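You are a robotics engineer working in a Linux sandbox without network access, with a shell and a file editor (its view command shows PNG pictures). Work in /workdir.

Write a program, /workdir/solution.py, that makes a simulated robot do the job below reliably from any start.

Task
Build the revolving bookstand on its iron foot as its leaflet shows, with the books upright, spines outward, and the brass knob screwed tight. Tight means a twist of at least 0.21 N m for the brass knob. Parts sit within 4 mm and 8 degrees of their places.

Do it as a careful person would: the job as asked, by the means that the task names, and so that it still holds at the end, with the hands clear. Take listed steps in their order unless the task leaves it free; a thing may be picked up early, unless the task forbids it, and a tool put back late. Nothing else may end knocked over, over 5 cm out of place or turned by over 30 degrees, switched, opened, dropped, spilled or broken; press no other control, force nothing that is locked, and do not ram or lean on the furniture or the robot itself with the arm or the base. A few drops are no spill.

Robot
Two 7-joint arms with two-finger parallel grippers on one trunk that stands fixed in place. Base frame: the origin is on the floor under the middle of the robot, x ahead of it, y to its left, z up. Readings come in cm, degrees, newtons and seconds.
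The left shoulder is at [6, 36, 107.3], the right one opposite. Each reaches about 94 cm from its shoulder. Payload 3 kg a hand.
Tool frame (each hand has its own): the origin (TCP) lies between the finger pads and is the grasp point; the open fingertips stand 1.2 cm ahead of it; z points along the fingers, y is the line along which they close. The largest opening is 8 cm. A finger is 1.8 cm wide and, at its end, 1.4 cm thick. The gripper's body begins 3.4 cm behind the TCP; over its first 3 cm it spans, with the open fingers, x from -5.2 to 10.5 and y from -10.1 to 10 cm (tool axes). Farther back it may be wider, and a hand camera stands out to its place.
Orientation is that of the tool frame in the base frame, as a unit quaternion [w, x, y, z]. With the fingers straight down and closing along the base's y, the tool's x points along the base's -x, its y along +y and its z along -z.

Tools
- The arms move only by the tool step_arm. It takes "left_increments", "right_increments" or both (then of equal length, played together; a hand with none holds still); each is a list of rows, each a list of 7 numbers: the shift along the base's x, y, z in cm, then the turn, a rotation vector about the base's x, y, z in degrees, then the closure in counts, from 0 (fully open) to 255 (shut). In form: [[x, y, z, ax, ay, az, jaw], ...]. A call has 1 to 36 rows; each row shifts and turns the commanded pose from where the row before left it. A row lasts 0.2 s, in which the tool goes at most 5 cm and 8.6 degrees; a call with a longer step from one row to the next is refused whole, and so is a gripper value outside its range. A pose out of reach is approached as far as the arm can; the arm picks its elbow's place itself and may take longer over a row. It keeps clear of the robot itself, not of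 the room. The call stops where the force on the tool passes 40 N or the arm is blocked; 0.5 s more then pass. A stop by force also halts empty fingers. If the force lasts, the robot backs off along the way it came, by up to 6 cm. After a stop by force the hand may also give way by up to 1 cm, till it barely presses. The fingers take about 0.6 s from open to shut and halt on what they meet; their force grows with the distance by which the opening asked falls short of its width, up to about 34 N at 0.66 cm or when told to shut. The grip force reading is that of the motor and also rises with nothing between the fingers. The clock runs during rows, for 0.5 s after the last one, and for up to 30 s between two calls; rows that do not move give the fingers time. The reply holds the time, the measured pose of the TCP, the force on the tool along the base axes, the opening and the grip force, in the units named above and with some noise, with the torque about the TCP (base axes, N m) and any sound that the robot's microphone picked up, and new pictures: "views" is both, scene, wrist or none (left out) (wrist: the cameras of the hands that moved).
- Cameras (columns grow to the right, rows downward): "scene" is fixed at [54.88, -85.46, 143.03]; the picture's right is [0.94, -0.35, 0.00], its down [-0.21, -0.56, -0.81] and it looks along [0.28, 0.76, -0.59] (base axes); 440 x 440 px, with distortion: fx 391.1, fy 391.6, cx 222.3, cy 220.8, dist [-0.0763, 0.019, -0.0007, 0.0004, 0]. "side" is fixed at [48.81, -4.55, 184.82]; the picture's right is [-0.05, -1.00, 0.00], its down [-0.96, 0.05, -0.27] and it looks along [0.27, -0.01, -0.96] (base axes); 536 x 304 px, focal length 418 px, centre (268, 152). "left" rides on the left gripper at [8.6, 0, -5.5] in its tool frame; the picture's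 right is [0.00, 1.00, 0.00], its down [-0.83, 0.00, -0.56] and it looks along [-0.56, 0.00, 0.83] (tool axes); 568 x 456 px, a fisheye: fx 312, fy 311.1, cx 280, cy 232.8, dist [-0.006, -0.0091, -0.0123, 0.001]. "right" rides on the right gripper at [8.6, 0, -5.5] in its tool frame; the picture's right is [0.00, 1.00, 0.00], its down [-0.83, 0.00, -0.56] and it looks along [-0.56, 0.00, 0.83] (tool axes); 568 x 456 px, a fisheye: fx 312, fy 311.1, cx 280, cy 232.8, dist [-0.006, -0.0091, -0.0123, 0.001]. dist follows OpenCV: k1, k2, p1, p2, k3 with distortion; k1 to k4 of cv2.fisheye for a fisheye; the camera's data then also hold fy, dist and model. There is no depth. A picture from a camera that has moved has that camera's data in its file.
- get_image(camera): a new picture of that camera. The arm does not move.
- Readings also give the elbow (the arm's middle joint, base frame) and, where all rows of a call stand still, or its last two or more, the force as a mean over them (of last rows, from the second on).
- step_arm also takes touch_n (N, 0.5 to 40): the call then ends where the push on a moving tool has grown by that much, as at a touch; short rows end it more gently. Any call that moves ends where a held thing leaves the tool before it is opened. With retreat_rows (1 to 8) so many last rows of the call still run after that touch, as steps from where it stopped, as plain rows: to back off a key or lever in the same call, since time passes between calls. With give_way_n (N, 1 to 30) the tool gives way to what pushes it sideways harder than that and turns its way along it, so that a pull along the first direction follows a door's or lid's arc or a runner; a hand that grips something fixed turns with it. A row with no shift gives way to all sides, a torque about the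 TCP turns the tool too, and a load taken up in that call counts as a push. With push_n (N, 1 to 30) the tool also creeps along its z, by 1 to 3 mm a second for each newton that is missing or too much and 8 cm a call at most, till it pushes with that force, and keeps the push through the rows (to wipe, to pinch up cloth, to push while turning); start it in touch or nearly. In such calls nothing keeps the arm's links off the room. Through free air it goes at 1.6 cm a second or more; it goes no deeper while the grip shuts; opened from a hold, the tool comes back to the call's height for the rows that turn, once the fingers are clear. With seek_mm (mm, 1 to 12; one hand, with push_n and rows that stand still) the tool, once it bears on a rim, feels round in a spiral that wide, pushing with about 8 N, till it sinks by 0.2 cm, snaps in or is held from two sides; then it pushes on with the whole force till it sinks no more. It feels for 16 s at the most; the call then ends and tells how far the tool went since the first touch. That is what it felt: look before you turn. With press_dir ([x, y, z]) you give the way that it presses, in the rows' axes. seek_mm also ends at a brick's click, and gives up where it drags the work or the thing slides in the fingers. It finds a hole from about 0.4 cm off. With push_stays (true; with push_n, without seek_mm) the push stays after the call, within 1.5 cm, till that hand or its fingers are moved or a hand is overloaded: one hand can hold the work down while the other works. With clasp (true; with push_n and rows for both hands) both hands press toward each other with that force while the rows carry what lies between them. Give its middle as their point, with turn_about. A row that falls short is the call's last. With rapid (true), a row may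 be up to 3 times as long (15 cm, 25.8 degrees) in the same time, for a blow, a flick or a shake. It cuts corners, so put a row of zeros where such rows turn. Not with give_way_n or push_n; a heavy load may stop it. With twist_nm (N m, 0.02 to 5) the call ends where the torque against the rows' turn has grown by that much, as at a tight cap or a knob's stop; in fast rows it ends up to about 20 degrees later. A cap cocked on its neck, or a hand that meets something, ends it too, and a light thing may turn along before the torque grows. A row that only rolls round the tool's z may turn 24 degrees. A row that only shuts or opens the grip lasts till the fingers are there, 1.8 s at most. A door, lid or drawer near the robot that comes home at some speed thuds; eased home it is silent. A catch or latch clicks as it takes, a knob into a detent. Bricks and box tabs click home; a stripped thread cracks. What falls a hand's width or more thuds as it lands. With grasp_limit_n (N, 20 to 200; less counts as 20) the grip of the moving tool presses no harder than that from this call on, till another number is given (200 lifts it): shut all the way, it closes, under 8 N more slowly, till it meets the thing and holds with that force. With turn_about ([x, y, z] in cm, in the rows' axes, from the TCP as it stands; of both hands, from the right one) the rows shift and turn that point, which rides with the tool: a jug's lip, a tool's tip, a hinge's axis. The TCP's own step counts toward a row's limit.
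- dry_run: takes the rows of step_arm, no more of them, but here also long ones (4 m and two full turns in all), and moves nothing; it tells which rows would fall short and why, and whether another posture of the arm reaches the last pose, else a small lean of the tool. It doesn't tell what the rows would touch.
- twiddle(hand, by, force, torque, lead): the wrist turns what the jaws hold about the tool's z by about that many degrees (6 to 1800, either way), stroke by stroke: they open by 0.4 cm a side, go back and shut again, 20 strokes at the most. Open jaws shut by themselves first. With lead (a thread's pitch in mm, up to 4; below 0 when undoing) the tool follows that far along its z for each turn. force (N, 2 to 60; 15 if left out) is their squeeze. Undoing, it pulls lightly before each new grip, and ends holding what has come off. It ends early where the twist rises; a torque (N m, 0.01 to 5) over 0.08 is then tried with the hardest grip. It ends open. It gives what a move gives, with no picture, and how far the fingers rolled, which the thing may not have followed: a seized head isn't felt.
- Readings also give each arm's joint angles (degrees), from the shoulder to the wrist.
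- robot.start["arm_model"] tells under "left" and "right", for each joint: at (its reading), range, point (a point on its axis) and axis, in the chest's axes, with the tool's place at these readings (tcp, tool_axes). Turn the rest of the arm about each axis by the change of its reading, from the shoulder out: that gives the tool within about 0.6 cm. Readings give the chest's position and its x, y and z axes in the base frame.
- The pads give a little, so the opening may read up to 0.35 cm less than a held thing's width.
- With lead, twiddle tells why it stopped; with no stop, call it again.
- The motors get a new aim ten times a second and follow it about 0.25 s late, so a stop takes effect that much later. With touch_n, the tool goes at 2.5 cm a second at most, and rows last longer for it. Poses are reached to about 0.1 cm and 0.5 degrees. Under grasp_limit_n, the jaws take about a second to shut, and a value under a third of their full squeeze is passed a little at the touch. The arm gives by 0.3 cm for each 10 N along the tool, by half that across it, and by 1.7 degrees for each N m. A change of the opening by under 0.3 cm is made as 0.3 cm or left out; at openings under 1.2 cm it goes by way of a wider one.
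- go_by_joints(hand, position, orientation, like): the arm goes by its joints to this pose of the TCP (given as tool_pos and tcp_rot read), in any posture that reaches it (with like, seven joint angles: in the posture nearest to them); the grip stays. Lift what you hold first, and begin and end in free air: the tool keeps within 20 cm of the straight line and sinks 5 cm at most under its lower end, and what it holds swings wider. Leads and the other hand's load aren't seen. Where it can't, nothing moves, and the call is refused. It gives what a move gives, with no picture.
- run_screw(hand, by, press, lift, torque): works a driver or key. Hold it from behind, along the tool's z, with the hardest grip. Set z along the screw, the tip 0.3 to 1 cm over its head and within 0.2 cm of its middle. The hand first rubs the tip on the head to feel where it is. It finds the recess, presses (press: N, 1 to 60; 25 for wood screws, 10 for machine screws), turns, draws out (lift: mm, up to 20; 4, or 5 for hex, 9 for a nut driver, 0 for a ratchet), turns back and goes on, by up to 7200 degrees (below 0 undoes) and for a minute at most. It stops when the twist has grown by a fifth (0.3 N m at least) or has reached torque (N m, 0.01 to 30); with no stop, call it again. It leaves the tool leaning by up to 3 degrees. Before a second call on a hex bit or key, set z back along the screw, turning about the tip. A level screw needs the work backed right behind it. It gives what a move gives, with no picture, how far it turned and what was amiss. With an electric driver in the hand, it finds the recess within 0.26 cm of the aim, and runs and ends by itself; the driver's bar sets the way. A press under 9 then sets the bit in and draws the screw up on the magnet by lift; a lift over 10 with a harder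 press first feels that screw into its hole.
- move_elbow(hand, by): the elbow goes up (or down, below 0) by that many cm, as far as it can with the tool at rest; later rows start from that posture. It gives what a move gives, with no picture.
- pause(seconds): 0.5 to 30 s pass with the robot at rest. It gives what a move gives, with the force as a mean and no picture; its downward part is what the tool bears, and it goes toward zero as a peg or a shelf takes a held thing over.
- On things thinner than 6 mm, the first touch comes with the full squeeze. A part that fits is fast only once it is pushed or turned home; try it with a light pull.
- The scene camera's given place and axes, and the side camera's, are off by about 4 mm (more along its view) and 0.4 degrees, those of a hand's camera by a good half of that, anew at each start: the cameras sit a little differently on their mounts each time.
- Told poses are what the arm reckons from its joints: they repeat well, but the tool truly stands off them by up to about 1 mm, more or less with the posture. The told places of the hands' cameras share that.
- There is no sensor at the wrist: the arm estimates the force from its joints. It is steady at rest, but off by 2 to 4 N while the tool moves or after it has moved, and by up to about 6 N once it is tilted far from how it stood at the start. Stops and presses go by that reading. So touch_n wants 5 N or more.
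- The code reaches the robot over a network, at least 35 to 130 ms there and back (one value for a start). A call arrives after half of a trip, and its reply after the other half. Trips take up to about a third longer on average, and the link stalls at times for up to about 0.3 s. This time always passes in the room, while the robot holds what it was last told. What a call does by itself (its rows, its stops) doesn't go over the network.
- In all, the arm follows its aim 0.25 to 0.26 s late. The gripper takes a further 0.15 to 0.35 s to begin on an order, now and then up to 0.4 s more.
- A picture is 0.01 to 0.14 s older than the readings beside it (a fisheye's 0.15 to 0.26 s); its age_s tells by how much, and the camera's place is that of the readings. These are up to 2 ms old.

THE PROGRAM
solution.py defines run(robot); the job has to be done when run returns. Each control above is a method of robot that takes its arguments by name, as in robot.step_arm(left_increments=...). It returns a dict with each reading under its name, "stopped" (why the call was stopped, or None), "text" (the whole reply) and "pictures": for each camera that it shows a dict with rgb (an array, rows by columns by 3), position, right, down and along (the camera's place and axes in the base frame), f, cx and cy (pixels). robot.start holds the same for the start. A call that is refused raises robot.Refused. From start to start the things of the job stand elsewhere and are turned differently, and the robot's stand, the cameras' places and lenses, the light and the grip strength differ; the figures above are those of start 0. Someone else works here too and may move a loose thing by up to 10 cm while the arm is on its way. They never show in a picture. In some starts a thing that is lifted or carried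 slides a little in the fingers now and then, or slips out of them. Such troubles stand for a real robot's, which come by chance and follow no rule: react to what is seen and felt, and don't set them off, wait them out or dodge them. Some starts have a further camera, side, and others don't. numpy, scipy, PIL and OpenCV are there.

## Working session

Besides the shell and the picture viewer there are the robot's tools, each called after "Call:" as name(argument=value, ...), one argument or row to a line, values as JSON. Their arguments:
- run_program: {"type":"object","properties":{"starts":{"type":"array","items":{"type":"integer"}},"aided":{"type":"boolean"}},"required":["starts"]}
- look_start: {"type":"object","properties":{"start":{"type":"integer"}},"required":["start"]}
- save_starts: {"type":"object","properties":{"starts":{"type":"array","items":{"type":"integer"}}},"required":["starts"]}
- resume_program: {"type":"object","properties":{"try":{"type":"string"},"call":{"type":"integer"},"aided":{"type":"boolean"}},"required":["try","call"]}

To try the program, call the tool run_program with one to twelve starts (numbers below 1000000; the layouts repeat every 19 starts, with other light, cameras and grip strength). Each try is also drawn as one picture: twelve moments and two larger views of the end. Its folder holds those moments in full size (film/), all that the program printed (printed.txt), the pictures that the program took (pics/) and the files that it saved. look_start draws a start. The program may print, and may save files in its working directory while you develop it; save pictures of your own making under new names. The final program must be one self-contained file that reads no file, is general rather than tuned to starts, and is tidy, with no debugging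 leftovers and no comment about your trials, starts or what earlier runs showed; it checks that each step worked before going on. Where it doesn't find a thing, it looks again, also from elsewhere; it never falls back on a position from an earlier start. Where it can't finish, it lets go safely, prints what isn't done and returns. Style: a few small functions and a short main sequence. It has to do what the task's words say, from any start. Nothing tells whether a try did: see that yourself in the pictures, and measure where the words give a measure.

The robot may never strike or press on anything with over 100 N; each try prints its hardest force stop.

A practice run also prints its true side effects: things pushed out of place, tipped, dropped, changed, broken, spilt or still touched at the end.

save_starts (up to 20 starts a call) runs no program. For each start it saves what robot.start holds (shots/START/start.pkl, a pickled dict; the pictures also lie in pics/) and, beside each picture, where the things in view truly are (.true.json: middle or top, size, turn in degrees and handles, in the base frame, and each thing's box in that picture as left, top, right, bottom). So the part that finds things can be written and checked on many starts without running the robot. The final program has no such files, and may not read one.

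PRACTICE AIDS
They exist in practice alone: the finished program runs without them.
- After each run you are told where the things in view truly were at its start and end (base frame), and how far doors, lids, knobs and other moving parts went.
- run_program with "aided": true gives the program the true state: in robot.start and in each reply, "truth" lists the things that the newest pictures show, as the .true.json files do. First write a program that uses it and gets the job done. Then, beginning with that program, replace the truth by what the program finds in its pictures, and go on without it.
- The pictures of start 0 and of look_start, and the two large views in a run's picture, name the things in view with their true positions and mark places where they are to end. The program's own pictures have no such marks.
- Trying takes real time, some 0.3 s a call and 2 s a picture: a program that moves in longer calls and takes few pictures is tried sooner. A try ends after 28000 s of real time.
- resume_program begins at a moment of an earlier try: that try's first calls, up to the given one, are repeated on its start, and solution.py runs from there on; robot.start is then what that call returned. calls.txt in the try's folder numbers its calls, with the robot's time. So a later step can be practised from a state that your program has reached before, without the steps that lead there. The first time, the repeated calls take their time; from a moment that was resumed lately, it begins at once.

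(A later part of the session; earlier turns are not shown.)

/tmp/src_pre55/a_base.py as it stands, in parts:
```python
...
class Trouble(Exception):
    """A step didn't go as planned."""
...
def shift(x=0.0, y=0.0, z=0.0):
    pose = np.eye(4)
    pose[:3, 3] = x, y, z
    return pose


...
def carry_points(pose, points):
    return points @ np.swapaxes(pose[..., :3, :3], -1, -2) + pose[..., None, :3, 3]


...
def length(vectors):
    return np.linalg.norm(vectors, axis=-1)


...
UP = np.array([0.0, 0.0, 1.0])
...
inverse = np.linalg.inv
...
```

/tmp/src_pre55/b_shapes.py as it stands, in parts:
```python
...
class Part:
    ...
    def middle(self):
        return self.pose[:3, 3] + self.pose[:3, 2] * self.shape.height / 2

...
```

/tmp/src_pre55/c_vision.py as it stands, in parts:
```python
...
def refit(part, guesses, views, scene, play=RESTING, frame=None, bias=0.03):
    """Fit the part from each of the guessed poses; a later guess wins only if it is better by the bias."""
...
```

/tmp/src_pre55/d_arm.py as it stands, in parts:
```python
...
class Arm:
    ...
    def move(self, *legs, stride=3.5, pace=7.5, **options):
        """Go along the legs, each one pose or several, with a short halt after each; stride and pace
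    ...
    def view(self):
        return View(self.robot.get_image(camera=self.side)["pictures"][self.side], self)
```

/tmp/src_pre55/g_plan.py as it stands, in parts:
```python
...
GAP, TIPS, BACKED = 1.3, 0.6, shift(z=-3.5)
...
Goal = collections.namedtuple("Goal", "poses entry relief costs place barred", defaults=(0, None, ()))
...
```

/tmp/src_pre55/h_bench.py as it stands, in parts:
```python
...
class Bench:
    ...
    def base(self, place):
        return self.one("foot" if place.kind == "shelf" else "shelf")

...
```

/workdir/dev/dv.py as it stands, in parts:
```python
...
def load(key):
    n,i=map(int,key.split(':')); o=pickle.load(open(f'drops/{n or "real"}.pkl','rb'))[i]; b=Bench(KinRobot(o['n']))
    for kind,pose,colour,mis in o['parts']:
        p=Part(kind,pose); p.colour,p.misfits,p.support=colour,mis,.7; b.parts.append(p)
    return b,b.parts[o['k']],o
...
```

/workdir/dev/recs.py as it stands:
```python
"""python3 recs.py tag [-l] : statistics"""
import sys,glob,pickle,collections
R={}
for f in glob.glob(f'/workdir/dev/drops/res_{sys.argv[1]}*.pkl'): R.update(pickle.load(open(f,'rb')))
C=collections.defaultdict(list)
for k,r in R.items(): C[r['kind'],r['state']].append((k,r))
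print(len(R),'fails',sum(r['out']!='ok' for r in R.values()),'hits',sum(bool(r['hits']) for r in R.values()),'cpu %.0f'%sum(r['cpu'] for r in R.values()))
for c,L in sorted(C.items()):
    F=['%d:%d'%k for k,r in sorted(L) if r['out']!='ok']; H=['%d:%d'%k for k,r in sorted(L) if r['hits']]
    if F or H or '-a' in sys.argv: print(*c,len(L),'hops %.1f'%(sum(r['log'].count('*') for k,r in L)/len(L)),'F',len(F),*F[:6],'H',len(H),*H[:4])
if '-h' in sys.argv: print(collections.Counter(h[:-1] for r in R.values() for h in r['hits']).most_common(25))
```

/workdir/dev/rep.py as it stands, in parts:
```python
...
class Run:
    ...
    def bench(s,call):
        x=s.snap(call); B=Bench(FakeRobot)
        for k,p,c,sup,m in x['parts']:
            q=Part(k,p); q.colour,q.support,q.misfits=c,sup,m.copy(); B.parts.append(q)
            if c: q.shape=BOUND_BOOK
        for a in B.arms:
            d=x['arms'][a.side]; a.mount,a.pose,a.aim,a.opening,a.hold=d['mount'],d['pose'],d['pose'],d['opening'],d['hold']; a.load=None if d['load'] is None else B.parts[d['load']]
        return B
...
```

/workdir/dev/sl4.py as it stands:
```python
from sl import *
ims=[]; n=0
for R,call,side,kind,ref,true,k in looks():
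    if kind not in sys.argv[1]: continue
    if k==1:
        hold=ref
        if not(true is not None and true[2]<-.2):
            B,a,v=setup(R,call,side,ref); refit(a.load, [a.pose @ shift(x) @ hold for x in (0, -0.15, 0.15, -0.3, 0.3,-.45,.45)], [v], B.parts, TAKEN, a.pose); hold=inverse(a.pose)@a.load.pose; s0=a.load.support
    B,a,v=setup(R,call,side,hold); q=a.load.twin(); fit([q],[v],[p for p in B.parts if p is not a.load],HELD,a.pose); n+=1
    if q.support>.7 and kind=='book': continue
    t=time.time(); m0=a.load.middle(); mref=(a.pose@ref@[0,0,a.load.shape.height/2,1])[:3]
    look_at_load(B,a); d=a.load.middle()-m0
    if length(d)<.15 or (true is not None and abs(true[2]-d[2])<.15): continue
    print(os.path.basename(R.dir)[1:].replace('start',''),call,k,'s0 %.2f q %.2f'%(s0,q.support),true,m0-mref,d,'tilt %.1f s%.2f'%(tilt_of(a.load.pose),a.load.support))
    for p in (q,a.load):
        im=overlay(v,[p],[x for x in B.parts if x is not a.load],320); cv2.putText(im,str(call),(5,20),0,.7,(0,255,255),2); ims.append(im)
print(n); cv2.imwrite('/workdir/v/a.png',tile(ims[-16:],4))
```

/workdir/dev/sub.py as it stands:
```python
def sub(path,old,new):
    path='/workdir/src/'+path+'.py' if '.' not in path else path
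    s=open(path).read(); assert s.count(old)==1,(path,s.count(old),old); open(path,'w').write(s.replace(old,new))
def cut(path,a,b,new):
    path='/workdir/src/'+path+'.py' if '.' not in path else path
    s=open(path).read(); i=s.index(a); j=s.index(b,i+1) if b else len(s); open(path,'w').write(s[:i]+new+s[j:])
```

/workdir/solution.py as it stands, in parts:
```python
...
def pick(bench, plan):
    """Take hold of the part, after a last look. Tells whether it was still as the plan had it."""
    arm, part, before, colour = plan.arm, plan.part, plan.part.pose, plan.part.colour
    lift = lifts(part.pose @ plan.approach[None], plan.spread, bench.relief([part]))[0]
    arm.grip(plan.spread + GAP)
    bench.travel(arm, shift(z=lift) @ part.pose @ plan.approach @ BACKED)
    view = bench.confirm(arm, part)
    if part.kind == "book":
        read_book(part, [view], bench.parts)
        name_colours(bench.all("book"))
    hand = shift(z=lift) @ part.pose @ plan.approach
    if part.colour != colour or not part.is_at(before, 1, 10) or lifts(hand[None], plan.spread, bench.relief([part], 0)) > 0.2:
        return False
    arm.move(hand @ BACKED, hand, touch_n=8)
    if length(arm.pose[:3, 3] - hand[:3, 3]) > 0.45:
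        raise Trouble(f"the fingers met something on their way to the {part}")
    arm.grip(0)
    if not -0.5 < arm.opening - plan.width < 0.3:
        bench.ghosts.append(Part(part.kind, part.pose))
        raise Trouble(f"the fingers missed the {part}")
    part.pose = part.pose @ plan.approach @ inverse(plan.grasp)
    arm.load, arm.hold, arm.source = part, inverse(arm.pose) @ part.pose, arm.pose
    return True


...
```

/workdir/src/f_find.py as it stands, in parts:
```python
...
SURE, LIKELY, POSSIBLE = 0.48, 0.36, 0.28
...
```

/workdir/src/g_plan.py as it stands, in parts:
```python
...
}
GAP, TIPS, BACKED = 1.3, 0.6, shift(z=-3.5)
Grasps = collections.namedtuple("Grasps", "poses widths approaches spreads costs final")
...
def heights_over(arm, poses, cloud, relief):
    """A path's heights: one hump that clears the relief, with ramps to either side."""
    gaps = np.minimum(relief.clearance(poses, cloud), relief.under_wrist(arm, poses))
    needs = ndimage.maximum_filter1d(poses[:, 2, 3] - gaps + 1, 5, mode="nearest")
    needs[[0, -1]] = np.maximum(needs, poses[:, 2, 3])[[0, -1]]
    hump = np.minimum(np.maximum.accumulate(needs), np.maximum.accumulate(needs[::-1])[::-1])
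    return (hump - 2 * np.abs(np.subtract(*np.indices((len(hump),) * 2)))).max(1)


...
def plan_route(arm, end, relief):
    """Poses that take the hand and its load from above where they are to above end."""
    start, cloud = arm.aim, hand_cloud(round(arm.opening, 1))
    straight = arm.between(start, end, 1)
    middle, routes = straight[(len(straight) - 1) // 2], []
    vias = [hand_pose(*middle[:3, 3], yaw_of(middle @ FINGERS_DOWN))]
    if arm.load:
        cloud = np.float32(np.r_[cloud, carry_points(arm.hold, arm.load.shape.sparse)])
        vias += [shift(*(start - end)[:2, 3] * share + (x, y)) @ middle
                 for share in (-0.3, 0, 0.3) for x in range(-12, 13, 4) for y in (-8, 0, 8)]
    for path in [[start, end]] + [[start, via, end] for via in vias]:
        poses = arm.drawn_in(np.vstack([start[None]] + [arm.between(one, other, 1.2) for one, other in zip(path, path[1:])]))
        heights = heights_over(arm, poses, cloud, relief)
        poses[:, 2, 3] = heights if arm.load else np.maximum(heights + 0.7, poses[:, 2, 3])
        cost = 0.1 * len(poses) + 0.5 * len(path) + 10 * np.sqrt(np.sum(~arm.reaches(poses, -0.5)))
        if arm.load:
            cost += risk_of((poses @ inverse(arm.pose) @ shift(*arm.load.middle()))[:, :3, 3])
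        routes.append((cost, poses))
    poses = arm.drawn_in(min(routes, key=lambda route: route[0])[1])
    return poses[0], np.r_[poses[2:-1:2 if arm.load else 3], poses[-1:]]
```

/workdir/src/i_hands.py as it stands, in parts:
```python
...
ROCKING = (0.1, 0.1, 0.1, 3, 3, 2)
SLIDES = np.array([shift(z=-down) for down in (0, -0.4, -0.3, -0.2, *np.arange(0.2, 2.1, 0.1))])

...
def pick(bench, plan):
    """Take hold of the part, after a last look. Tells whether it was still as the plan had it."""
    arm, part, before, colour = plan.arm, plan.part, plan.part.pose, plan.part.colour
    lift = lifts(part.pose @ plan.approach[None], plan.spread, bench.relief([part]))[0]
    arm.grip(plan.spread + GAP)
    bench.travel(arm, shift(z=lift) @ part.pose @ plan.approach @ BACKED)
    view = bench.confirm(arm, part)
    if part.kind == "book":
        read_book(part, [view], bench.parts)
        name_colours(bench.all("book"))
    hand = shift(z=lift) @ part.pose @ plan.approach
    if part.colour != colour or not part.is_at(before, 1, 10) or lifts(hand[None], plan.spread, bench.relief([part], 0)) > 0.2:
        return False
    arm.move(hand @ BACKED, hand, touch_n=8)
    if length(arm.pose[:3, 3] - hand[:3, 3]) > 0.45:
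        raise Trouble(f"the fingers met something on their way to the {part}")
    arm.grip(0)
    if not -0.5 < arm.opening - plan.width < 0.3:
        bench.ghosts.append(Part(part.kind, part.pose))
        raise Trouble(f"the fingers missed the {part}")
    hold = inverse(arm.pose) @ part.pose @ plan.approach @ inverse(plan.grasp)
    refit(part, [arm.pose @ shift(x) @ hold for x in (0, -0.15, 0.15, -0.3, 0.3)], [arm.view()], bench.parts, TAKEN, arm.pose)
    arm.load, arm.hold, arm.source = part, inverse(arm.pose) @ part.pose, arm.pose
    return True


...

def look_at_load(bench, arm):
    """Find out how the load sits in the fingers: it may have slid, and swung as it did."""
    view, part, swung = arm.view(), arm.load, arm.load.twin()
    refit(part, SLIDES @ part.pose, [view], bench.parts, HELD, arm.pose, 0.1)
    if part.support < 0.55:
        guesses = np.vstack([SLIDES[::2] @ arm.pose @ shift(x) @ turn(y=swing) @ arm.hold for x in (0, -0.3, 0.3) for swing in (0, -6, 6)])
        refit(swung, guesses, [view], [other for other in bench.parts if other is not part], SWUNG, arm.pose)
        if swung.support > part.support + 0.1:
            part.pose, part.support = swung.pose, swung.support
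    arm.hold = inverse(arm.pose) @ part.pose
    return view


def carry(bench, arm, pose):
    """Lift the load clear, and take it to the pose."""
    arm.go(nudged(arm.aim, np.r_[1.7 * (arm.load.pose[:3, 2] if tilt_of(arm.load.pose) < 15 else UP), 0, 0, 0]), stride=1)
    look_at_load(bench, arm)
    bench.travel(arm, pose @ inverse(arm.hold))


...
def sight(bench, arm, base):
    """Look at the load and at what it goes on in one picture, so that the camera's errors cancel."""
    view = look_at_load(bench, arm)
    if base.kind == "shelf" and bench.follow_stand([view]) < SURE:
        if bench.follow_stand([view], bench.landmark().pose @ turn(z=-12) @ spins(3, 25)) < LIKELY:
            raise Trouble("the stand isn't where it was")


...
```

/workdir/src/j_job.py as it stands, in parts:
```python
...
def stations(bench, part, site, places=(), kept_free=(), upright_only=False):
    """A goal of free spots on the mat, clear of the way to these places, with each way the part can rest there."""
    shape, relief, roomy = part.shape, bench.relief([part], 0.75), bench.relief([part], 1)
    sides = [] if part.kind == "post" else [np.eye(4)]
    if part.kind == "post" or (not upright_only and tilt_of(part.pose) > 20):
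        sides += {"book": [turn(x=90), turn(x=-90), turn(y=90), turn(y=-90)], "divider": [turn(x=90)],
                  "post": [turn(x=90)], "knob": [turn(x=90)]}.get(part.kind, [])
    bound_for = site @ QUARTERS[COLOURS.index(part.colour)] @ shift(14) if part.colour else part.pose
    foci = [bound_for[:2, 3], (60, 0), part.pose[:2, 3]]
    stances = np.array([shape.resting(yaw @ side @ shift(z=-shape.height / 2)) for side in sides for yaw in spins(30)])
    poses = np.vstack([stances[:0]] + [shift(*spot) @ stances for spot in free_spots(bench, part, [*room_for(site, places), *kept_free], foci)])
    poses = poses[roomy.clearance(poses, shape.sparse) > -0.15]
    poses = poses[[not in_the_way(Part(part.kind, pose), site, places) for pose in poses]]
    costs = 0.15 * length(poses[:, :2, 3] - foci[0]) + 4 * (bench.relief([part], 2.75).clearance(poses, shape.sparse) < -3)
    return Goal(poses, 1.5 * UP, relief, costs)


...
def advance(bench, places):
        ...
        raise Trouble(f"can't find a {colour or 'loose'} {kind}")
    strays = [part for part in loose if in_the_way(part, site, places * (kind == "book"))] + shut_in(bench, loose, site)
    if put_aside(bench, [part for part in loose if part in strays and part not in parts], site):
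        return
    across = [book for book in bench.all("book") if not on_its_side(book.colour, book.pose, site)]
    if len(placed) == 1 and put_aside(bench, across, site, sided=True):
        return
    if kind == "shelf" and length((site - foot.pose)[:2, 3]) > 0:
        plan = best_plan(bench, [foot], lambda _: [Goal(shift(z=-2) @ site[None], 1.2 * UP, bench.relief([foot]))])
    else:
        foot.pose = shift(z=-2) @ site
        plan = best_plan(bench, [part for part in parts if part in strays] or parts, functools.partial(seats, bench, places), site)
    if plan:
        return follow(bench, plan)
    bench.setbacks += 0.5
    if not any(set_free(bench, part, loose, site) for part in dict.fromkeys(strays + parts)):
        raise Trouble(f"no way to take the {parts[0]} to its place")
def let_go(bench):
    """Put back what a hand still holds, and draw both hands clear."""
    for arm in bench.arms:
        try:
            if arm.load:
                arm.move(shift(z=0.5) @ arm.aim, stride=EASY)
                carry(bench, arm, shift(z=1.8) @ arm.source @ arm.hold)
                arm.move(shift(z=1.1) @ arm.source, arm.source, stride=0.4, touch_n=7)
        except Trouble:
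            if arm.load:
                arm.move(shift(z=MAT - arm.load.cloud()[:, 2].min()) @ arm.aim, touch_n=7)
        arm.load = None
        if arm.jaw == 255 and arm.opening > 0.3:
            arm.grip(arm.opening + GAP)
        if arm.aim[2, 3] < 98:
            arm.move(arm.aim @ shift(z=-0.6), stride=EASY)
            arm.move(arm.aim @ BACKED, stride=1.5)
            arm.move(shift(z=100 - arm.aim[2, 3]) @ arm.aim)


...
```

View /workdir/v/a.png

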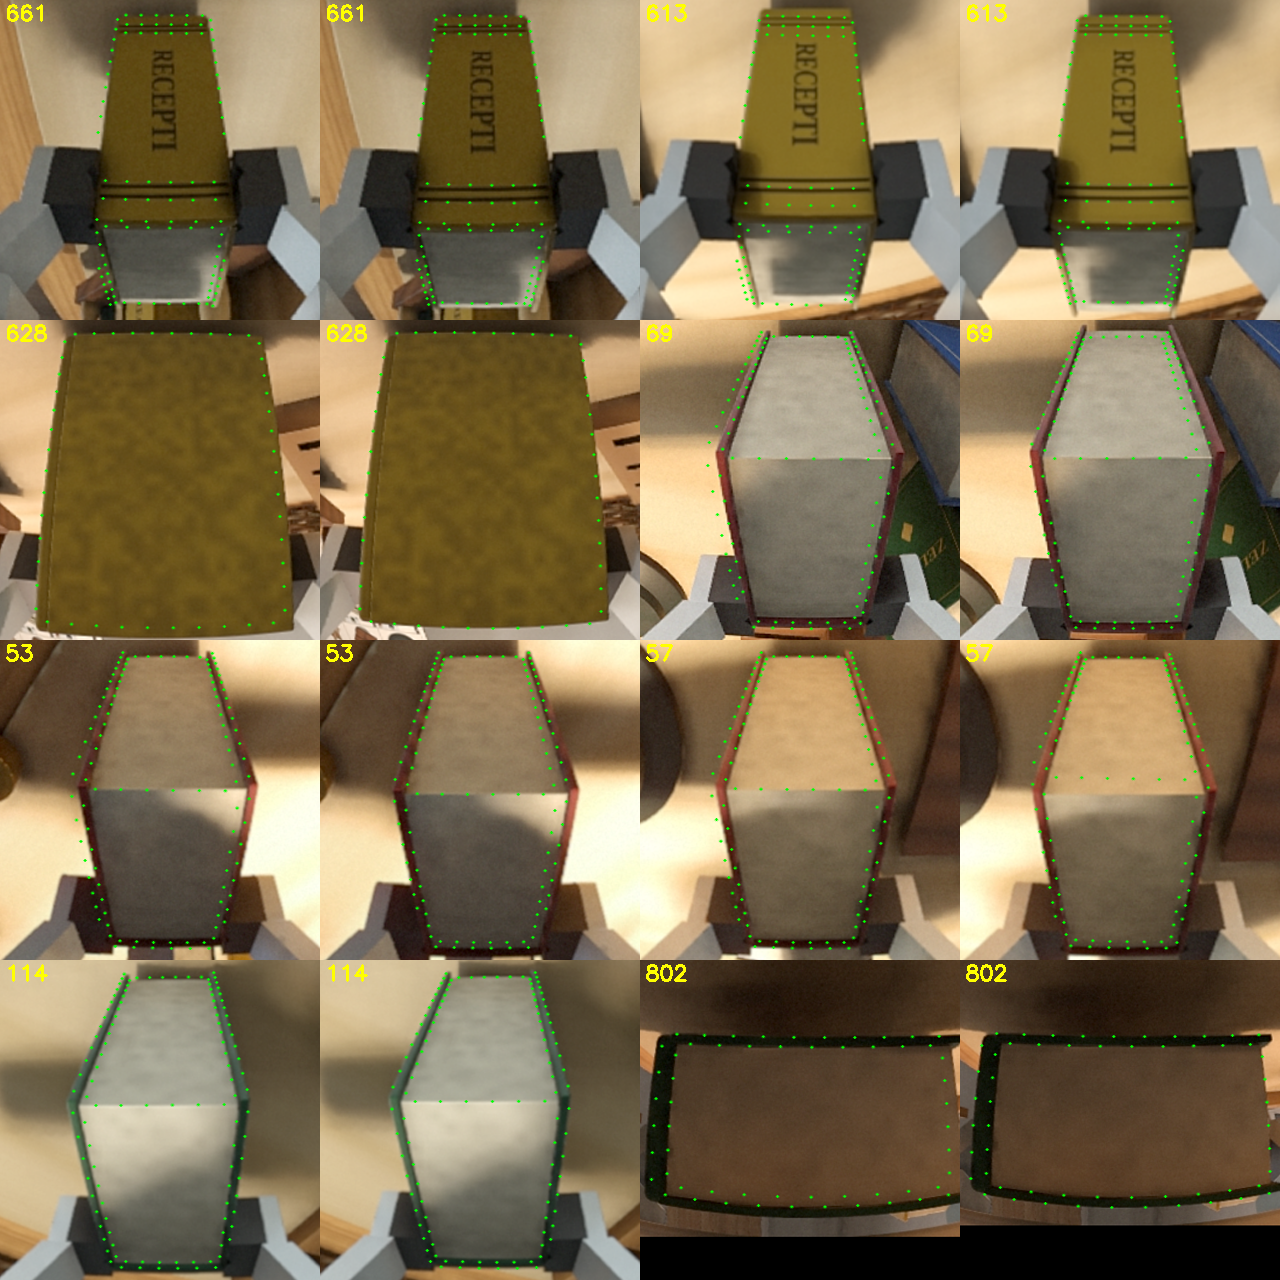

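```bash
cd /workdir/dev && cat > _e.py <<'E'
from sub import *
cut('i_hands','    hold = inverse(arm.pose) @ part.pose @ plan.approach','    arm.load, arm.hold, arm.source','''    part.pose = part.pose @ plan.approach @ inverse(plan.grasp)
    look_at_grip(bench, arm, part)
''')
sub('i_hands','''def look_at_load''','''def look_at_grip(bench, arm, part):
    """Find out how the fingers have taken the part, which they have drawn to their middle."""
    hold = inverse(arm.pose) @ part.pose
    hold[1, 3] -= carry_points(inverse(arm.pose), part.middle()[None])[0, 1]
    guesses = [arm.pose @ shift(x, y) @ hold for x in (0, -0.15, 0.15, -0.3, 0.3, -0.5, 0.5) for y in (0, -0.12, 0.12)]
    refit(part, guesses, [arm.view()], bench.parts, TAKEN, arm.pose)


def look_at_load''')
sub('sl4.py','refit(a.load, [a.pose @ shift(x) @ hold for x in (0, -0.15, 0.15, -0.3, 0.3,-.45,.45)], [v], B.parts, TAKEN, a.pose)','look_at_grip(B,a,a.load); S0.append((a.load.support,length((a.load.middle()-(a.pose@ref@[0,0,a.load.shape.height/2,1])[:3]-true)[:2]) if true is not None else 0,length(true[:2]) if true is not None else 0))')
sub('sl4.py','ims=[]; n=0','ims=[]; n=0; S0=[]')
sub('sl4.py','print(n);','print(n,np.percentile(S0,[0,2,10,50,90,98,100],axis=0).T);')
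E
python3 _e.py; python3 sl4.py book & python3 sl4.py divider,post,knob,top,shelf,foot; wait; python3 recs.py d | cut -c1-260 | tail -42
```

```text
51_78 626 1 s0 0.48 q 0.48 [-0.46  0.13  0.05] [ 0.27 -0.26  0.2 ] [-0.54  0.3  -0.12] tilt 3.8 s0.63
55_94 802 1 s0 0.53 q 0.54 None [-0.01  0.12 -0.07] [0.03 0.39 0.15] tilt 90.2 s0.79
521 [[0.39 0.61 0.7  0.78 0.84 0.89 0.92]
 [0.   0.   0.   0.07 0.14 0.2  0.83]
 [0.   0.   0.   0.06 0.14 0.29 0.65]]
50_78 83 1 s0 0.46 q 0.44 [-0.05 -0.06  0.05] [-0.12 -0.1   0.  ] [0.01 0.02 0.2 ] tilt 0.7 s0.56
50_78 716 2 s0 0.74 q 0.27 None [-0.02  0.03  0.  ] [-0.02  0.01 -0.4 ] tilt 0.2 s0.73
50_78 739 2 s0 0.58 q 0.49 None [ 0.01 -0.11 -0.  ] [0.11 0.18 0.18] tilt 2.4 s0.68
51_78 70 1 s0 0.54 q 0.53 [-0.02  0.03  0.  ] [-0.01 -0.03 -0.  ] [0.04 0.02 0.2 ] tilt 0.2 s0.64
51_78 73 2 s0 0.54 q 0.49 [-0.   -0.    0.03] [-0.03  0.   -0.  ] [ 0.03 -0.03  0.2 ] tilt 0.3 s0.63
54_87 268 2 s0 0.83 q 0.74 [-0.06  0.1   0.02] [-0.01  0.07 -0.  ] [-0.03  0.03  0.2 ] tilt 0.1 s0.84
54_89 746 1 s0 0.51 q 0.54 None [-0.04  0.08 -0.  ] [-0.17 -0.03  0.15] tilt 1.1 s0.69
55_94 1160 1 s0 0.53 q 0.50 None [0.04 0.14 0.02] [-0.28 -0.03  0.1 ] tilt 24.7 s0.68
540 [[0.46 0.53 0.6  0.74 0.87 0.89 0.91]
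 [0.   0.   0.   0.07 0.15 0.2  0.29]
 [0.   0.   0.   0.07 0.15 0.22 0.31]]
570 fails 41 hits 49 cpu 2511
book flat 26 hops 2.8 F 1 53:0 H 7 38:2 51:29 55:8 55:11
book flat-near 30 hops 2.9 F 2 44:20 46:29 H 8 39:21 43:3 47:7 48:22
book lean 4 hops 2.2 F 0 H 1 55:3
book lean-near 15 hops 3.1 F 0 H 2 39:15 47:10
book off 6 hops 0.0 F 6 39:0 39:24 41:10 42:24 47:13 51:13 H 0
book up-near 74 hops 1.3 F 0 H 2 45:24 47:1
divider flat 12 hops 3.1 F 1 42:6 H 1 49:17
divider flat-high-near 3 hops 3.0 F 0 H 1 53:27
divider flat-near 10 hops 3.1 F 2 41:4 42:18 H 4 38:23 38:28 39:10 42:18
divider lean 8 hops 4.6 F 1 42:13 H 1 51:1
divider lean-near 17 hops 3.2 F 3 39:3 48:1 55:0 H 7 41:22 41:27 43:6 45:6
divider off 1 hops 0.0 F 1 48:10 H 0
divider up-high-near 18 hops 0.9 F 2 49:23 51:9 H 0
knob up-near 3 hops 1.0 F 1 50:9 H 0
post flat 28 hops 1.9 F 2 43:0 55:17 H 2 50:21 56:22
post flat-high-near 2 hops 3.0 F 0 H 2 43:17 47:2
post flat-near 28 hops 1.5 F 10 38:16 43:16 44:0 45:13 45:18 46:6 H 8 38:14 38:26 43:28 45:18
post lean 10 hops 1.3 F 1 46:7 H 0
post lean-near 10 hops 2.2 F 1 45:0 H 1 51:0
post off 2 hops 0.0 F 2 40:6 42:11 H 0
post off-near 2 hops 0.0 F 2 46:11 52:22 H 0
shelf up-high 4 hops 1.0 F 0 H 2 44:13 45:2
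top lean-near 16 hops 2.8 F 1 40:27 H 0
top off 1 hops 0.0 F 1 50:15 H 0
top off-near 1 hops 0.0 F 1 47:4 H 0
```

```bash
cd /workdir/dev && cat > _e.py <<'E'
from sub import *
sub('i_hands','for down in (0, -0.4, -0.3, -0.2, *np.arange(0.2, 2.1, 0.1))])','for down in (0, *np.arange(0.2, 2.1, 0.1))])')
sub('i_hands','arm.load, arm.hold, arm.source = part, inverse(arm.pose) @ part.pose, arm.pose','arm.load, arm.hold, arm.source = part, inverse(arm.pose) @ part.pose, part.pose')
sub('j_job','''                carry(bench, arm, shift(z=1.8) @ arm.source @ arm.hold)
                arm.move(shift(z=1.1) @ arm.source, arm.source, stride=0.4, touch_n=7)
''','''                carry(bench, arm, shift(z=LIFT) @ arm.source)
                arm.move(arm.source @ inverse(arm.hold), stride=0.4, touch_n=7)
''')
sub('j_job','Goal(poses, 1.5 * UP, relief, costs)','Goal(poses, LIFT * UP, relief, costs)')
sub('j_job','site[None], 1.2 * UP,','site[None], LIFT * UP,')
sub('g_plan','GAP, TIPS, BACKED = 1.3, 0.6, shift(z=-3.5)','GAP, TIPS, LIFT, BACKED = 1.3, 0.6, 2.1, shift(z=-3.5)')
sub('g_plan','poses[:, 2, 3] - gaps + 1, 5,','poses[:, 2, 3] - gaps + LIFT, 5,')
sub('g_plan','np.maximum(heights + 0.7, poses[:, 2, 3])','np.maximum(heights, poses[:, 2, 3])')
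sub('i_hands','np.r_[1.7 * (arm.load.pose','np.r_[LIFT * (arm.load.pose')
sub('i_hands','''    view = look_at_load(bench, arm)
    if base.kind''','''    view = look_at_load(bench, arm)
    if arm.load.support < POSSIBLE:
        raise Trouble(f"the {arm.load} has shifted in the fingers")
    if base.kind''')
E
python3 _e.py; grep -n "POSSIBLE, \|SURE, \|POSSIBLE =" ../src/*.py | head -3; cat rec.py; cat kin.py; cat rall.sh; python3 recs.py d -a | grep "^post" | cut -c1-250
```

```text
../src/f_find.py:10:SURE, LIKELY, POSSIBLE = 0.48, 0.36, 0.28
"""python3 rec.py [-v] tag (all|half0|half1|fails:tag|n:i ...) [kind=..] : recovery from sampled drops"""
import kin,phys,io
from kin import *
from dv import picture,tile
IMS=[]
A=[a for a in sys.argv[1:] if a[0]!='-']; tag=A[0]; kinds=[a[5:] for a in A if a.startswith('kind=')]
D={(n,i):o for n in range(38,57) for i,o in enumerate(pickle.load(open(f'drops/{n}.pkl','rb')))}
if os.path.exists('drops/real.pkl'): D.update({(0,i):o for i,o in enumerate(pickle.load(open('drops/real.pkl','rb')))})
keys=list(D)
for a in A[1:]:
    if a.startswith('fails:'): F={k for f in glob.glob(f'drops/res_{a[6:]}*.pkl') for k,r in pickle.load(open(f,'rb')).items() if r['out']!='ok' or r['hits']}; keys=[k for k in keys if k in F]
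    elif a.startswith('half'): keys=keys[int(a[4])::2]
named=[tuple(map(int,a.split(':'))) for a in A[1:] if a[0].isdigit()]
keys=[k for k in named or keys if not kinds or D[k]['parts'][D[k]['k']][0] in kinds]
def state(b,q):
    t=tilt_of(q.pose); z=q.cloud()[:,2].min()
    s='up' if t<4 else 'flat' if (abs(t-90)<4 and (q.shape.period==0 or np.abs(q.pose[2,:2]).max()>.997)) else 'lean'
    near=b.occupant(PLACES[0]) and np.abs(carry_points(inverse(b.one('shelf').pose),q.cloud())[:,:2]).max(1).min()<12
    return ('off' if z<73 else s+('-high' if z>MAT+1.5 else ''))+('-near' if near else '')
_check=KinRobot.check; _travel=Bench.travel; _kfollow=G['follow']; RES={}
class Finished(Exception): pass
def travel(self,arm,end,alone=True):
    if self.robot.watch: return _travel(self,arm,end,alone)
    arm.aim=arm.pose=self.robot.pose[arm.side]=end
    if arm.load: arm.load.pose=end@arm.hold
def home(b):
    for a in b.arms: a.aim=a.pose=b.robot.pose[a.side]=hand_pose(48,48*a.sign,105)
def follow(b,plan):
    b.robot.watch=plan.part is b.fallen; home(b)
    try: _kfollow(b,plan)
    finally:
        if plan.part is b.fallen: LOG[-1]='*'+LOG[-1]
        elif plan.goal.place: LOG[-1]='.'
        b.robot.watch=False; home(b)
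    if plan.part is b.fallen and plan.goal.place: raise Finished
_drag=G['drag']
def drag(b,plan):
    b.robot.watch=True; home(b); q=plan.part; before=q.middle(); b.robot.dragging=q; lean=state(b,q)[:4]
    LOG.append('%s%s:drag%.0f%s'%('*'*(q is b.fallen),q.kind[:3],length((plan.poses[-1]@shift(z=q.shape.height/2))[:3,3]-UP*q.shape.height/2),'(lean)'*(lean=='lean')))
    try: _drag(b,plan)
    finally: b.robot.dragging=None; b.robot.watch=False; home(b)
    if lean=='lean' or b.relief([q],0).clearance(q.pose[None],q.shape.sparse)>.1: q.pose=phys.settle(q,[p for p in b.parts if p is not q])
    MOVES.append((before,q.middle()))
G['drag']=drag
G['follow']=follow; Bench.travel=travel
KinRobot.check=lambda s,side: s.watch and _check(s,side)
def survey(self):
    self.surveyed=True
    if buf.getvalue().count('\n')>0: raise SystemError(buf.getvalue()[:30])
Bench.survey=survey
for key in keys:
    o=D[key]; R=KinRobot(o['n']); R.watch=False; LOG.clear(); MOVES.clear(); t0=time.time(); S={}
    def init(self,robot):
        kin._init(self,robot); robot.bench=self; home(self)
        for kind,pose,colour,mis in o['parts']:
            p=Part(kind,pose); p.colour,p.misfits,p.support=colour,mis,.7; self.parts.append(p)
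        self.fallen=self.parts[o['k']]; S['state']=state(self,self.fallen)
        if named: S['c']=self.fallen.twin(); IMS.append(picture(self,self.fallen,'%d:%d'%key+' (%.0f,%.0f,%.0f)'%tuple(self.fallen.middle()),o['held']))
        if 'off' in S['state']: raise SystemError('off')
        if self.fallen in self.placed() or S['state']=='up': raise Finished
    Bench.__init__=init; buf=io.StringIO()
    try:
        with contextlib.redirect_stdout(sys.stdout if VERB else buf): G['run'](R)
        out='ok' if 'Done.' in buf.getvalue() else 'FAIL '+buf.getvalue().split('\n')[0][:40]
    except Finished: out='ok'
    except SystemError as e: out='FAIL %s'%e
    RES[key]=r=dict(kind=R.bench.fallen.kind,state=S['state'],out=out,log=' '.join(LOG).replace('. ','.'),hits=[(k[0].split('>')[0],*k[2:],v) for k,v in R.hits.items()],cpu=time.time()-t0)
    if named:
        print('%d:%d'%key,r['kind'],r['state'],r['out'][:20],r['log'],*r['hits'],'%.0fs'%r['cpu'])
        if '-e' in sys.argv: IMS[-1]=picture(R.bench,R.bench.fallen,'%d:%d end'%key+' (%.0f,%.0f,%.0f)'%tuple(R.bench.fallen.middle()),shift(*S['c'].middle()))
        cv2.imwrite('/workdir/v/a.png',tile(IMS,5))
    else: pickle.dump(RES,open(f'drops/res_{tag}.pkl','wb'))
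"""kinematic harness: python3 dev/kin.py [-v] starts..."""
import sys,traceback
from off import *
import off
G=off.__dict__
VERB='-v' in sys.argv
class Refused(Exception): pass
class KinRobot:
    Refused=Refused
    def __init__(s,n):
        s.start=pickle.load(open(f'/workdir/shots/{n%19 if not os.path.exists(f"/workdir/shots/{n}") else n}/start.pkl','rb'))
        s.pose={}; s.open={'left':8.,'right':8.}; s.t=0; s.calls=0; s.pics=0; s.hits={}; s.carried=0
        for side in('left','right'): s.pose[side]=Arm(s,side).pose
    def reply(s,stopped=None):
        r={'stopped':stopped,'time':s.t,'text':''}
        for side,p in s.pose.items():
            x,y,z,w=Rotation.from_matrix(p[:3,:3]).as_quat()
            r.update({side+'_tcp_rot':[w,x,y,z],side+'_tool_pos':list(p[:3,3]),side+'_opening':s.open[side],side+'_ft_force':[0,0,0],side+'_ft_torque':[0,0,0],side+'_joint angles':[0]*7,side+'_gripper_force':0})
        return r
    def note(s,key):
        key=(s.doing,)+key; s.hits[key]=s.hits.get(key,0)+1
    def check(s,side):
        arm=next(a for a in s.bench.arms if a.side==side); p=s.pose[side]
        if not arm.reaches(p,0.1) and '-r' in sys.argv and (len(LOG),s.doing)!=getattr(s,'lastr',0): s.lastr=len(LOG),s.doing; print('   ',LOG[-1:],s.doing,side,p[:3,3],'yaw %.0f lean %.0f'%(arm.coordinates(p)[5],180-tilt_of(p)),np.round(arm.posture(p),1))
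        if not arm.reaches(p,0.1) and (arm.posture(p)[1]>14 or '-r' in sys.argv): s.note((side,'unreachable',*[w for w,b in zip(('span','bend','roll'),(arm.posture(p)[0]>71.8,arm.posture(p)[1]<14,not arm.roll_range[0]+8<arm.posture(p)[2]<arm.roll_range[1]-8)) if b]))
        boxes=hand_boxes(s.open[side])
        for q in s.bench.parts:
            if q is arm.load or q is getattr(s,'dragging',0): continue
            if length(q.middle()-p[:3,3])<q.shape.radius+22:
                pts=carry_points(inverse(p)@q.pose,q.shape.sparse)
                if inside(pts,boxes,-0.12 if s.jaw<255 else -0.2).any() and not('push_home' in s.doing and q.kind=='book') and not(s.doing=='pick' and s.jaw==255): s.note((side,'hand',q.kind))
                if arm.load and length(q.middle()-p[:3,3])<q.shape.radius+14 and 'insert' not in s.doing and 'screw' not in s.doing and 'turn_stand' not in s.doing:
                    pts=carry_points(inverse(q.pose)@p@arm.hold,arm.load.shape.sparse)
                    if inside(pts,q.shape.cores,-0.15).any() and 'rack' not in q.kind and q.kind!='mat': s.note((side,'load',arm.load.kind,q.kind))
        o='left' if side=='right' else 'right'
        if length(s.pose[o][:3,3]-p[:3,3])<35 and inside(carry_points(inverse(s.pose[o])@p,hand_cloud(8.)),hand_boxes(s.open[o]),.6).any(): s.note((side,'other hand'))
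    def step_arm(s,left_increments=None,right_increments=None,**o):
        side,rows=('left',left_increments) if left_increments else ('right',right_increments)
        s.calls+=1; s.t+=.6; assert 1<=len(rows)<=36
        s.doing='>'.join(f.name for f in traceback.extract_stack() if f.name in('pick','carry','insert','screw_on','turn_stand','push_home','slide_in','release','set_down','park','tour','steady_stand','travel','drag'))
        arm=next(a for a in s.bench.arms if a.side==side)
        for r in rows:
            r=np.array(r); roll=abs(r[3:6]@s.pose[side][:3,2])>length(r[3:6])*.9999
            assert length(r[:3])<=5 and length(r[3:6])<=(24 if roll else 8.6),(r,s.doing)
            s.t+=max(.2,length(r[:3])/2.5) if 'touch_n' in o else .2
            if arm.load: s.carried+=max(.2,length(r[:3])/2.5) if 'touch_n' in o else .2
            s.jaw=r[6]; want=8*(1-r[6]/255)
            if r[6]==255 and s.open[side]>want:
                fr=sys._getframe()
                while fr and 'plan' not in fr.f_locals: fr=fr.f_back
                if not arm.load and fr: s.open[side]=float(fr.f_locals['plan'].width)
            else: s.open[side]=want
            s.pose[side]=nudged(s.pose[side],r[:6]); s.check(side)
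        return s.reply()
    def get_image(s,camera): s.pics+=1; s.t+=.1; return {'pictures':{camera:None}}
    def twiddle(s,**k): s.t+=20; s.open[k['hand']]=3.8; return s.reply('the twist at the wrist rose to the torque asked for')
class DView:
    def __init__(s,*a): pass
    def explain(s,*a): pass
def dfit(parts,*a,**k):
    for p in parts: p.support,p.seen=.7,30
def install(n,edit=None):
    def recognise(self,views):
        if not self.parts:
            for kind,pose,colour,mis in pickle.load(open(f'/workdir/dev/lay/{n}.pkl','rb')):
                p=Part(kind,pose); p.colour,p.misfits,p.support=colour,mis,.7; self.parts.append(p)
            if edit: edit(self)
        self.name_bays(); return True
    Bench.recognise=recognise
G.update(View=DView,fit=dfit,read_book=lambda *a:None)
LOG=[]
_follow=G['follow']; _init=Bench.__init__; _push=G['push_home']
def init(self,robot): _init(self,robot); robot.bench=self
Bench.__init__=init
def follow(bench,plan):
    h=plan.pose@plan.grasp
    if not plan.goal.place: MOVES.append((plan.part.pose[:3,3],plan.pose[:3,3]))
    LOG.append('%s%s:%s%s'%(plan.arm.side[0].upper(),plan.part.kind[:3],'ok' if plan.goal.place else 'aside','(%d)'%round(180-tilt_of(h)) if tilt_of(h)<178 else ''))
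    if VERB: print(LOG[-1],'cost %.1f'%plan.cost,plan.part.pose[:3,3],'->',plan.pose[:3,3],'t=%.0f'%bench.robot.t,flush=True)
    if len(LOG)>60 or (len(LOG)>4 and len(set(LOG[-4:]))==1 and 'aside' in LOG[-1]): raise SystemError('loop')
    return _follow(bench,plan)
G['follow']=follow
_drag0=G['drag']
def drag0(b,plan):
    if 'rec.py' not in sys.argv[0]: LOG.append('DRAG')
    return _drag0(b,plan)
G['drag']=drag0
def draw(b,name):
    im=np.full((50*9,105*9,3),255,np.uint8); px=lambda P:np.int32(np.c_[(45-P[:,1])*9,(100-P[:,0])*9])
    col={'red':(0,0,255),'blue':(255,0,0),'green':(0,160,0),'yellow':(0,190,220)}
    ps=[p for p in b.parts if p.kind!='table']
    if b.occupant(PLACES[0]):
        op=[p for p in BOOK_PLACES if not b.occupant(p)]; ms=room_for(b.one('shelf').pose,op)[1:]
        for m,p in zip(ms,op): m.colour=p.colour
        ps+=ms
    for p in ps:
        h=cv2.convexHull(px(p.cloud()))
        if p.kind=='book': cv2.fillConvexPoly(im,h,col[p.colour]); cv2.circle(im,tuple(px(carry_points(p.pose,np.array([[2.7,0,4]])))[0].tolist()),4,(0,0,0),-1)
        else: cv2.polylines(im,[h],True,col.get(p.colour,(0,0,0)))
    for a in b.arms: cv2.circle(im,tuple(px(a.shoulder[None])[0].tolist()),int(79*9),(170,170,170))
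    for a,c in MOVES: cv2.arrowedLine(im,*[tuple(q) for q in px(np.array([a,c])).tolist()],(200,0,200),1,tipLength=.05)
    cv2.imwrite(f'/workdir/v/k{name}.png',im)
MOVES=[]
def go(n,edit=None):
    MOVES.clear()
    LOG.clear(); install(n,edit); R=KinRobot(n); t0=time.time()
    try: G['run'](R)
    except SystemError as e: print('LOOP')
    except Exception: traceback.print_exc()
    print(n,'cpu %.0f sim %.0f carried %.0f calls %d pics %d site'%(time.time()-t0,R.t,R.carried,R.calls,R.pics),R.bench.one('foot').pose[:2,3],round(yaw_of(R.bench.one('shelf').pose)),' '.join(LOG) if '-l' in sys.argv else 'aside %s'%' '.join(l[:4]+str(sum('ok' in m for m in LOG[:i])) for i,l in enumerate(LOG) if 'aside' in l))
    for k,v in R.hits.items(): print('    HIT',k,v)
    draw(R.bench,n); sys.stdout.flush(); return R
if __name__=='__main__':
    for n in [int(a) for a in sys.argv[1:] if a[0]!='-']: go(n)
#!/bin/sh
# rall.sh tag [selectors]
cd /workdir/dev; t=$1; shift; rm -f drops/res_$t?.pkl; export OMP_NUM_THREADS=1
(timeout ${T:-570} python3 rec.py ${t}0 "$@" half0 & timeout ${T:-570} python3 rec.py ${t}1 "$@" half1; wait) 2>&1 | tail -4; python3 recs.py $t -h | cut -c1-700
post flat 28 hops 1.9 F 2 43:0 55:17 H 2 50:21 56:22
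post flat-high 1 hops 4.0 F 0 H 0
post flat-high-near 2 hops 3.0 F 0 H 2 43:17 47:2
post flat-near 28 hops 1.5 F 10 38:16 43:16 44:0 45:13 45:18 46:6 H 8 38:14 38:26 43:28 45:18
post lean 10 hops 1.3 F 1 46:7 H 0
post lean-near 10 hops 2.2 F 1 45:0 H 1 51:0
post off 2 hops 0.0 F 2 40:6 42:11 H 0
post off-near 2 hops 0.0 F 2 46:11 52:22 H 0
post up 5 hops 0.0 F 0 H 0
post up-near 2 hops 1.0 F 0 H 0
```

```bash
cd /workdir/dev && cat > fl.py <<'E'
import pickle,glob,sys
R={k:r for f in glob.glob(f'drops/res_{sys.argv[1]}?.pkl') for k,r in pickle.load(open(f,'rb')).items()}
print(*['%d:%d'%k for k,r in sorted(R.items()) if r['out']!='ok' and 'off' not in r['state'] and r['kind'] in sys.argv[2]])
E
export OMP_NUM_THREADS=1; python3 rec.py x $(python3 fl.py d post) 2>&1 | cut -c1-220
```

```text
38:16 post flat-near FAIL Not in place: p Rboo:aside Rboo:aside pos:drag9 pos:drag3 pos:drag3 pos:drag3 pos:drag3 pos:drag3 pos:drag3 pos:drag3 pos:drag3 pos:drag3 pos:drag3 pos:drag3 pos:drag3 pos:drag3 pos:drag6 pos:dr
43:0 post flat FAIL no way to take  . 2s
43:16 post flat-near FAIL loop Rboo:aside Rboo:aside Rboo:aside Rboo:aside Rboo:aside 6s
44:0 post flat-near FAIL loop Lboo:aside Lboo:aside Lboo:aside(45) Lboo:aside(15) Rboo:aside(15) Rboo:aside(15) Rboo:aside(15) Rboo:aside(15) 5s
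45:0 post lean-near FAIL no way to take  Lboo:aside *Lpos:aside(15) *Lpos:aside(15) ...*pos:drag3 Lboo:aside 11s
45:13 post flat-near FAIL no way to take   1s
45:18 post flat-near FAIL no way to take  Lboo:aside *pos:drag3 *Lpos:aside ...*pos:drag3 Lboo:aside ('carry', 'load', 'post', 'shelf', 3) ('carry', 'load', 'post', 'divider', 3) ('carry', 'load', 'post', 'divider', 4) 9
46:6 post flat-near FAIL no way to take  .*pos:drag3 Lboo:aside 5s
46:7 post lean FAIL no way to take  ..*Rpos:aside(30) 4s
49:22 post flat-near FAIL no way to take  Rboo:aside Rboo:aside pos:drag9 4s
51:3 post flat-near FAIL no way to take  .Lboo:aside 2s
53:28 post flat-near FAIL Not in place: p Rboo:aside pos:drag13 pos:drag13 pos:drag3 pos:drag3 pos:drag3 pos:drag3 pos:drag6 pos:drag3 pos:drag3 pos:drag3 pos:drag3 pos:drag3 pos:drag3 pos:drag3 pos:drag3 pos:drag9 pos:d
55:17 post flat FAIL no way to take  Rboo:aside Rboo:aside Rboo:aside pos:drag9 6s
56:19 post flat-near FAIL no way to take  *pos:drag9 . 2s
```

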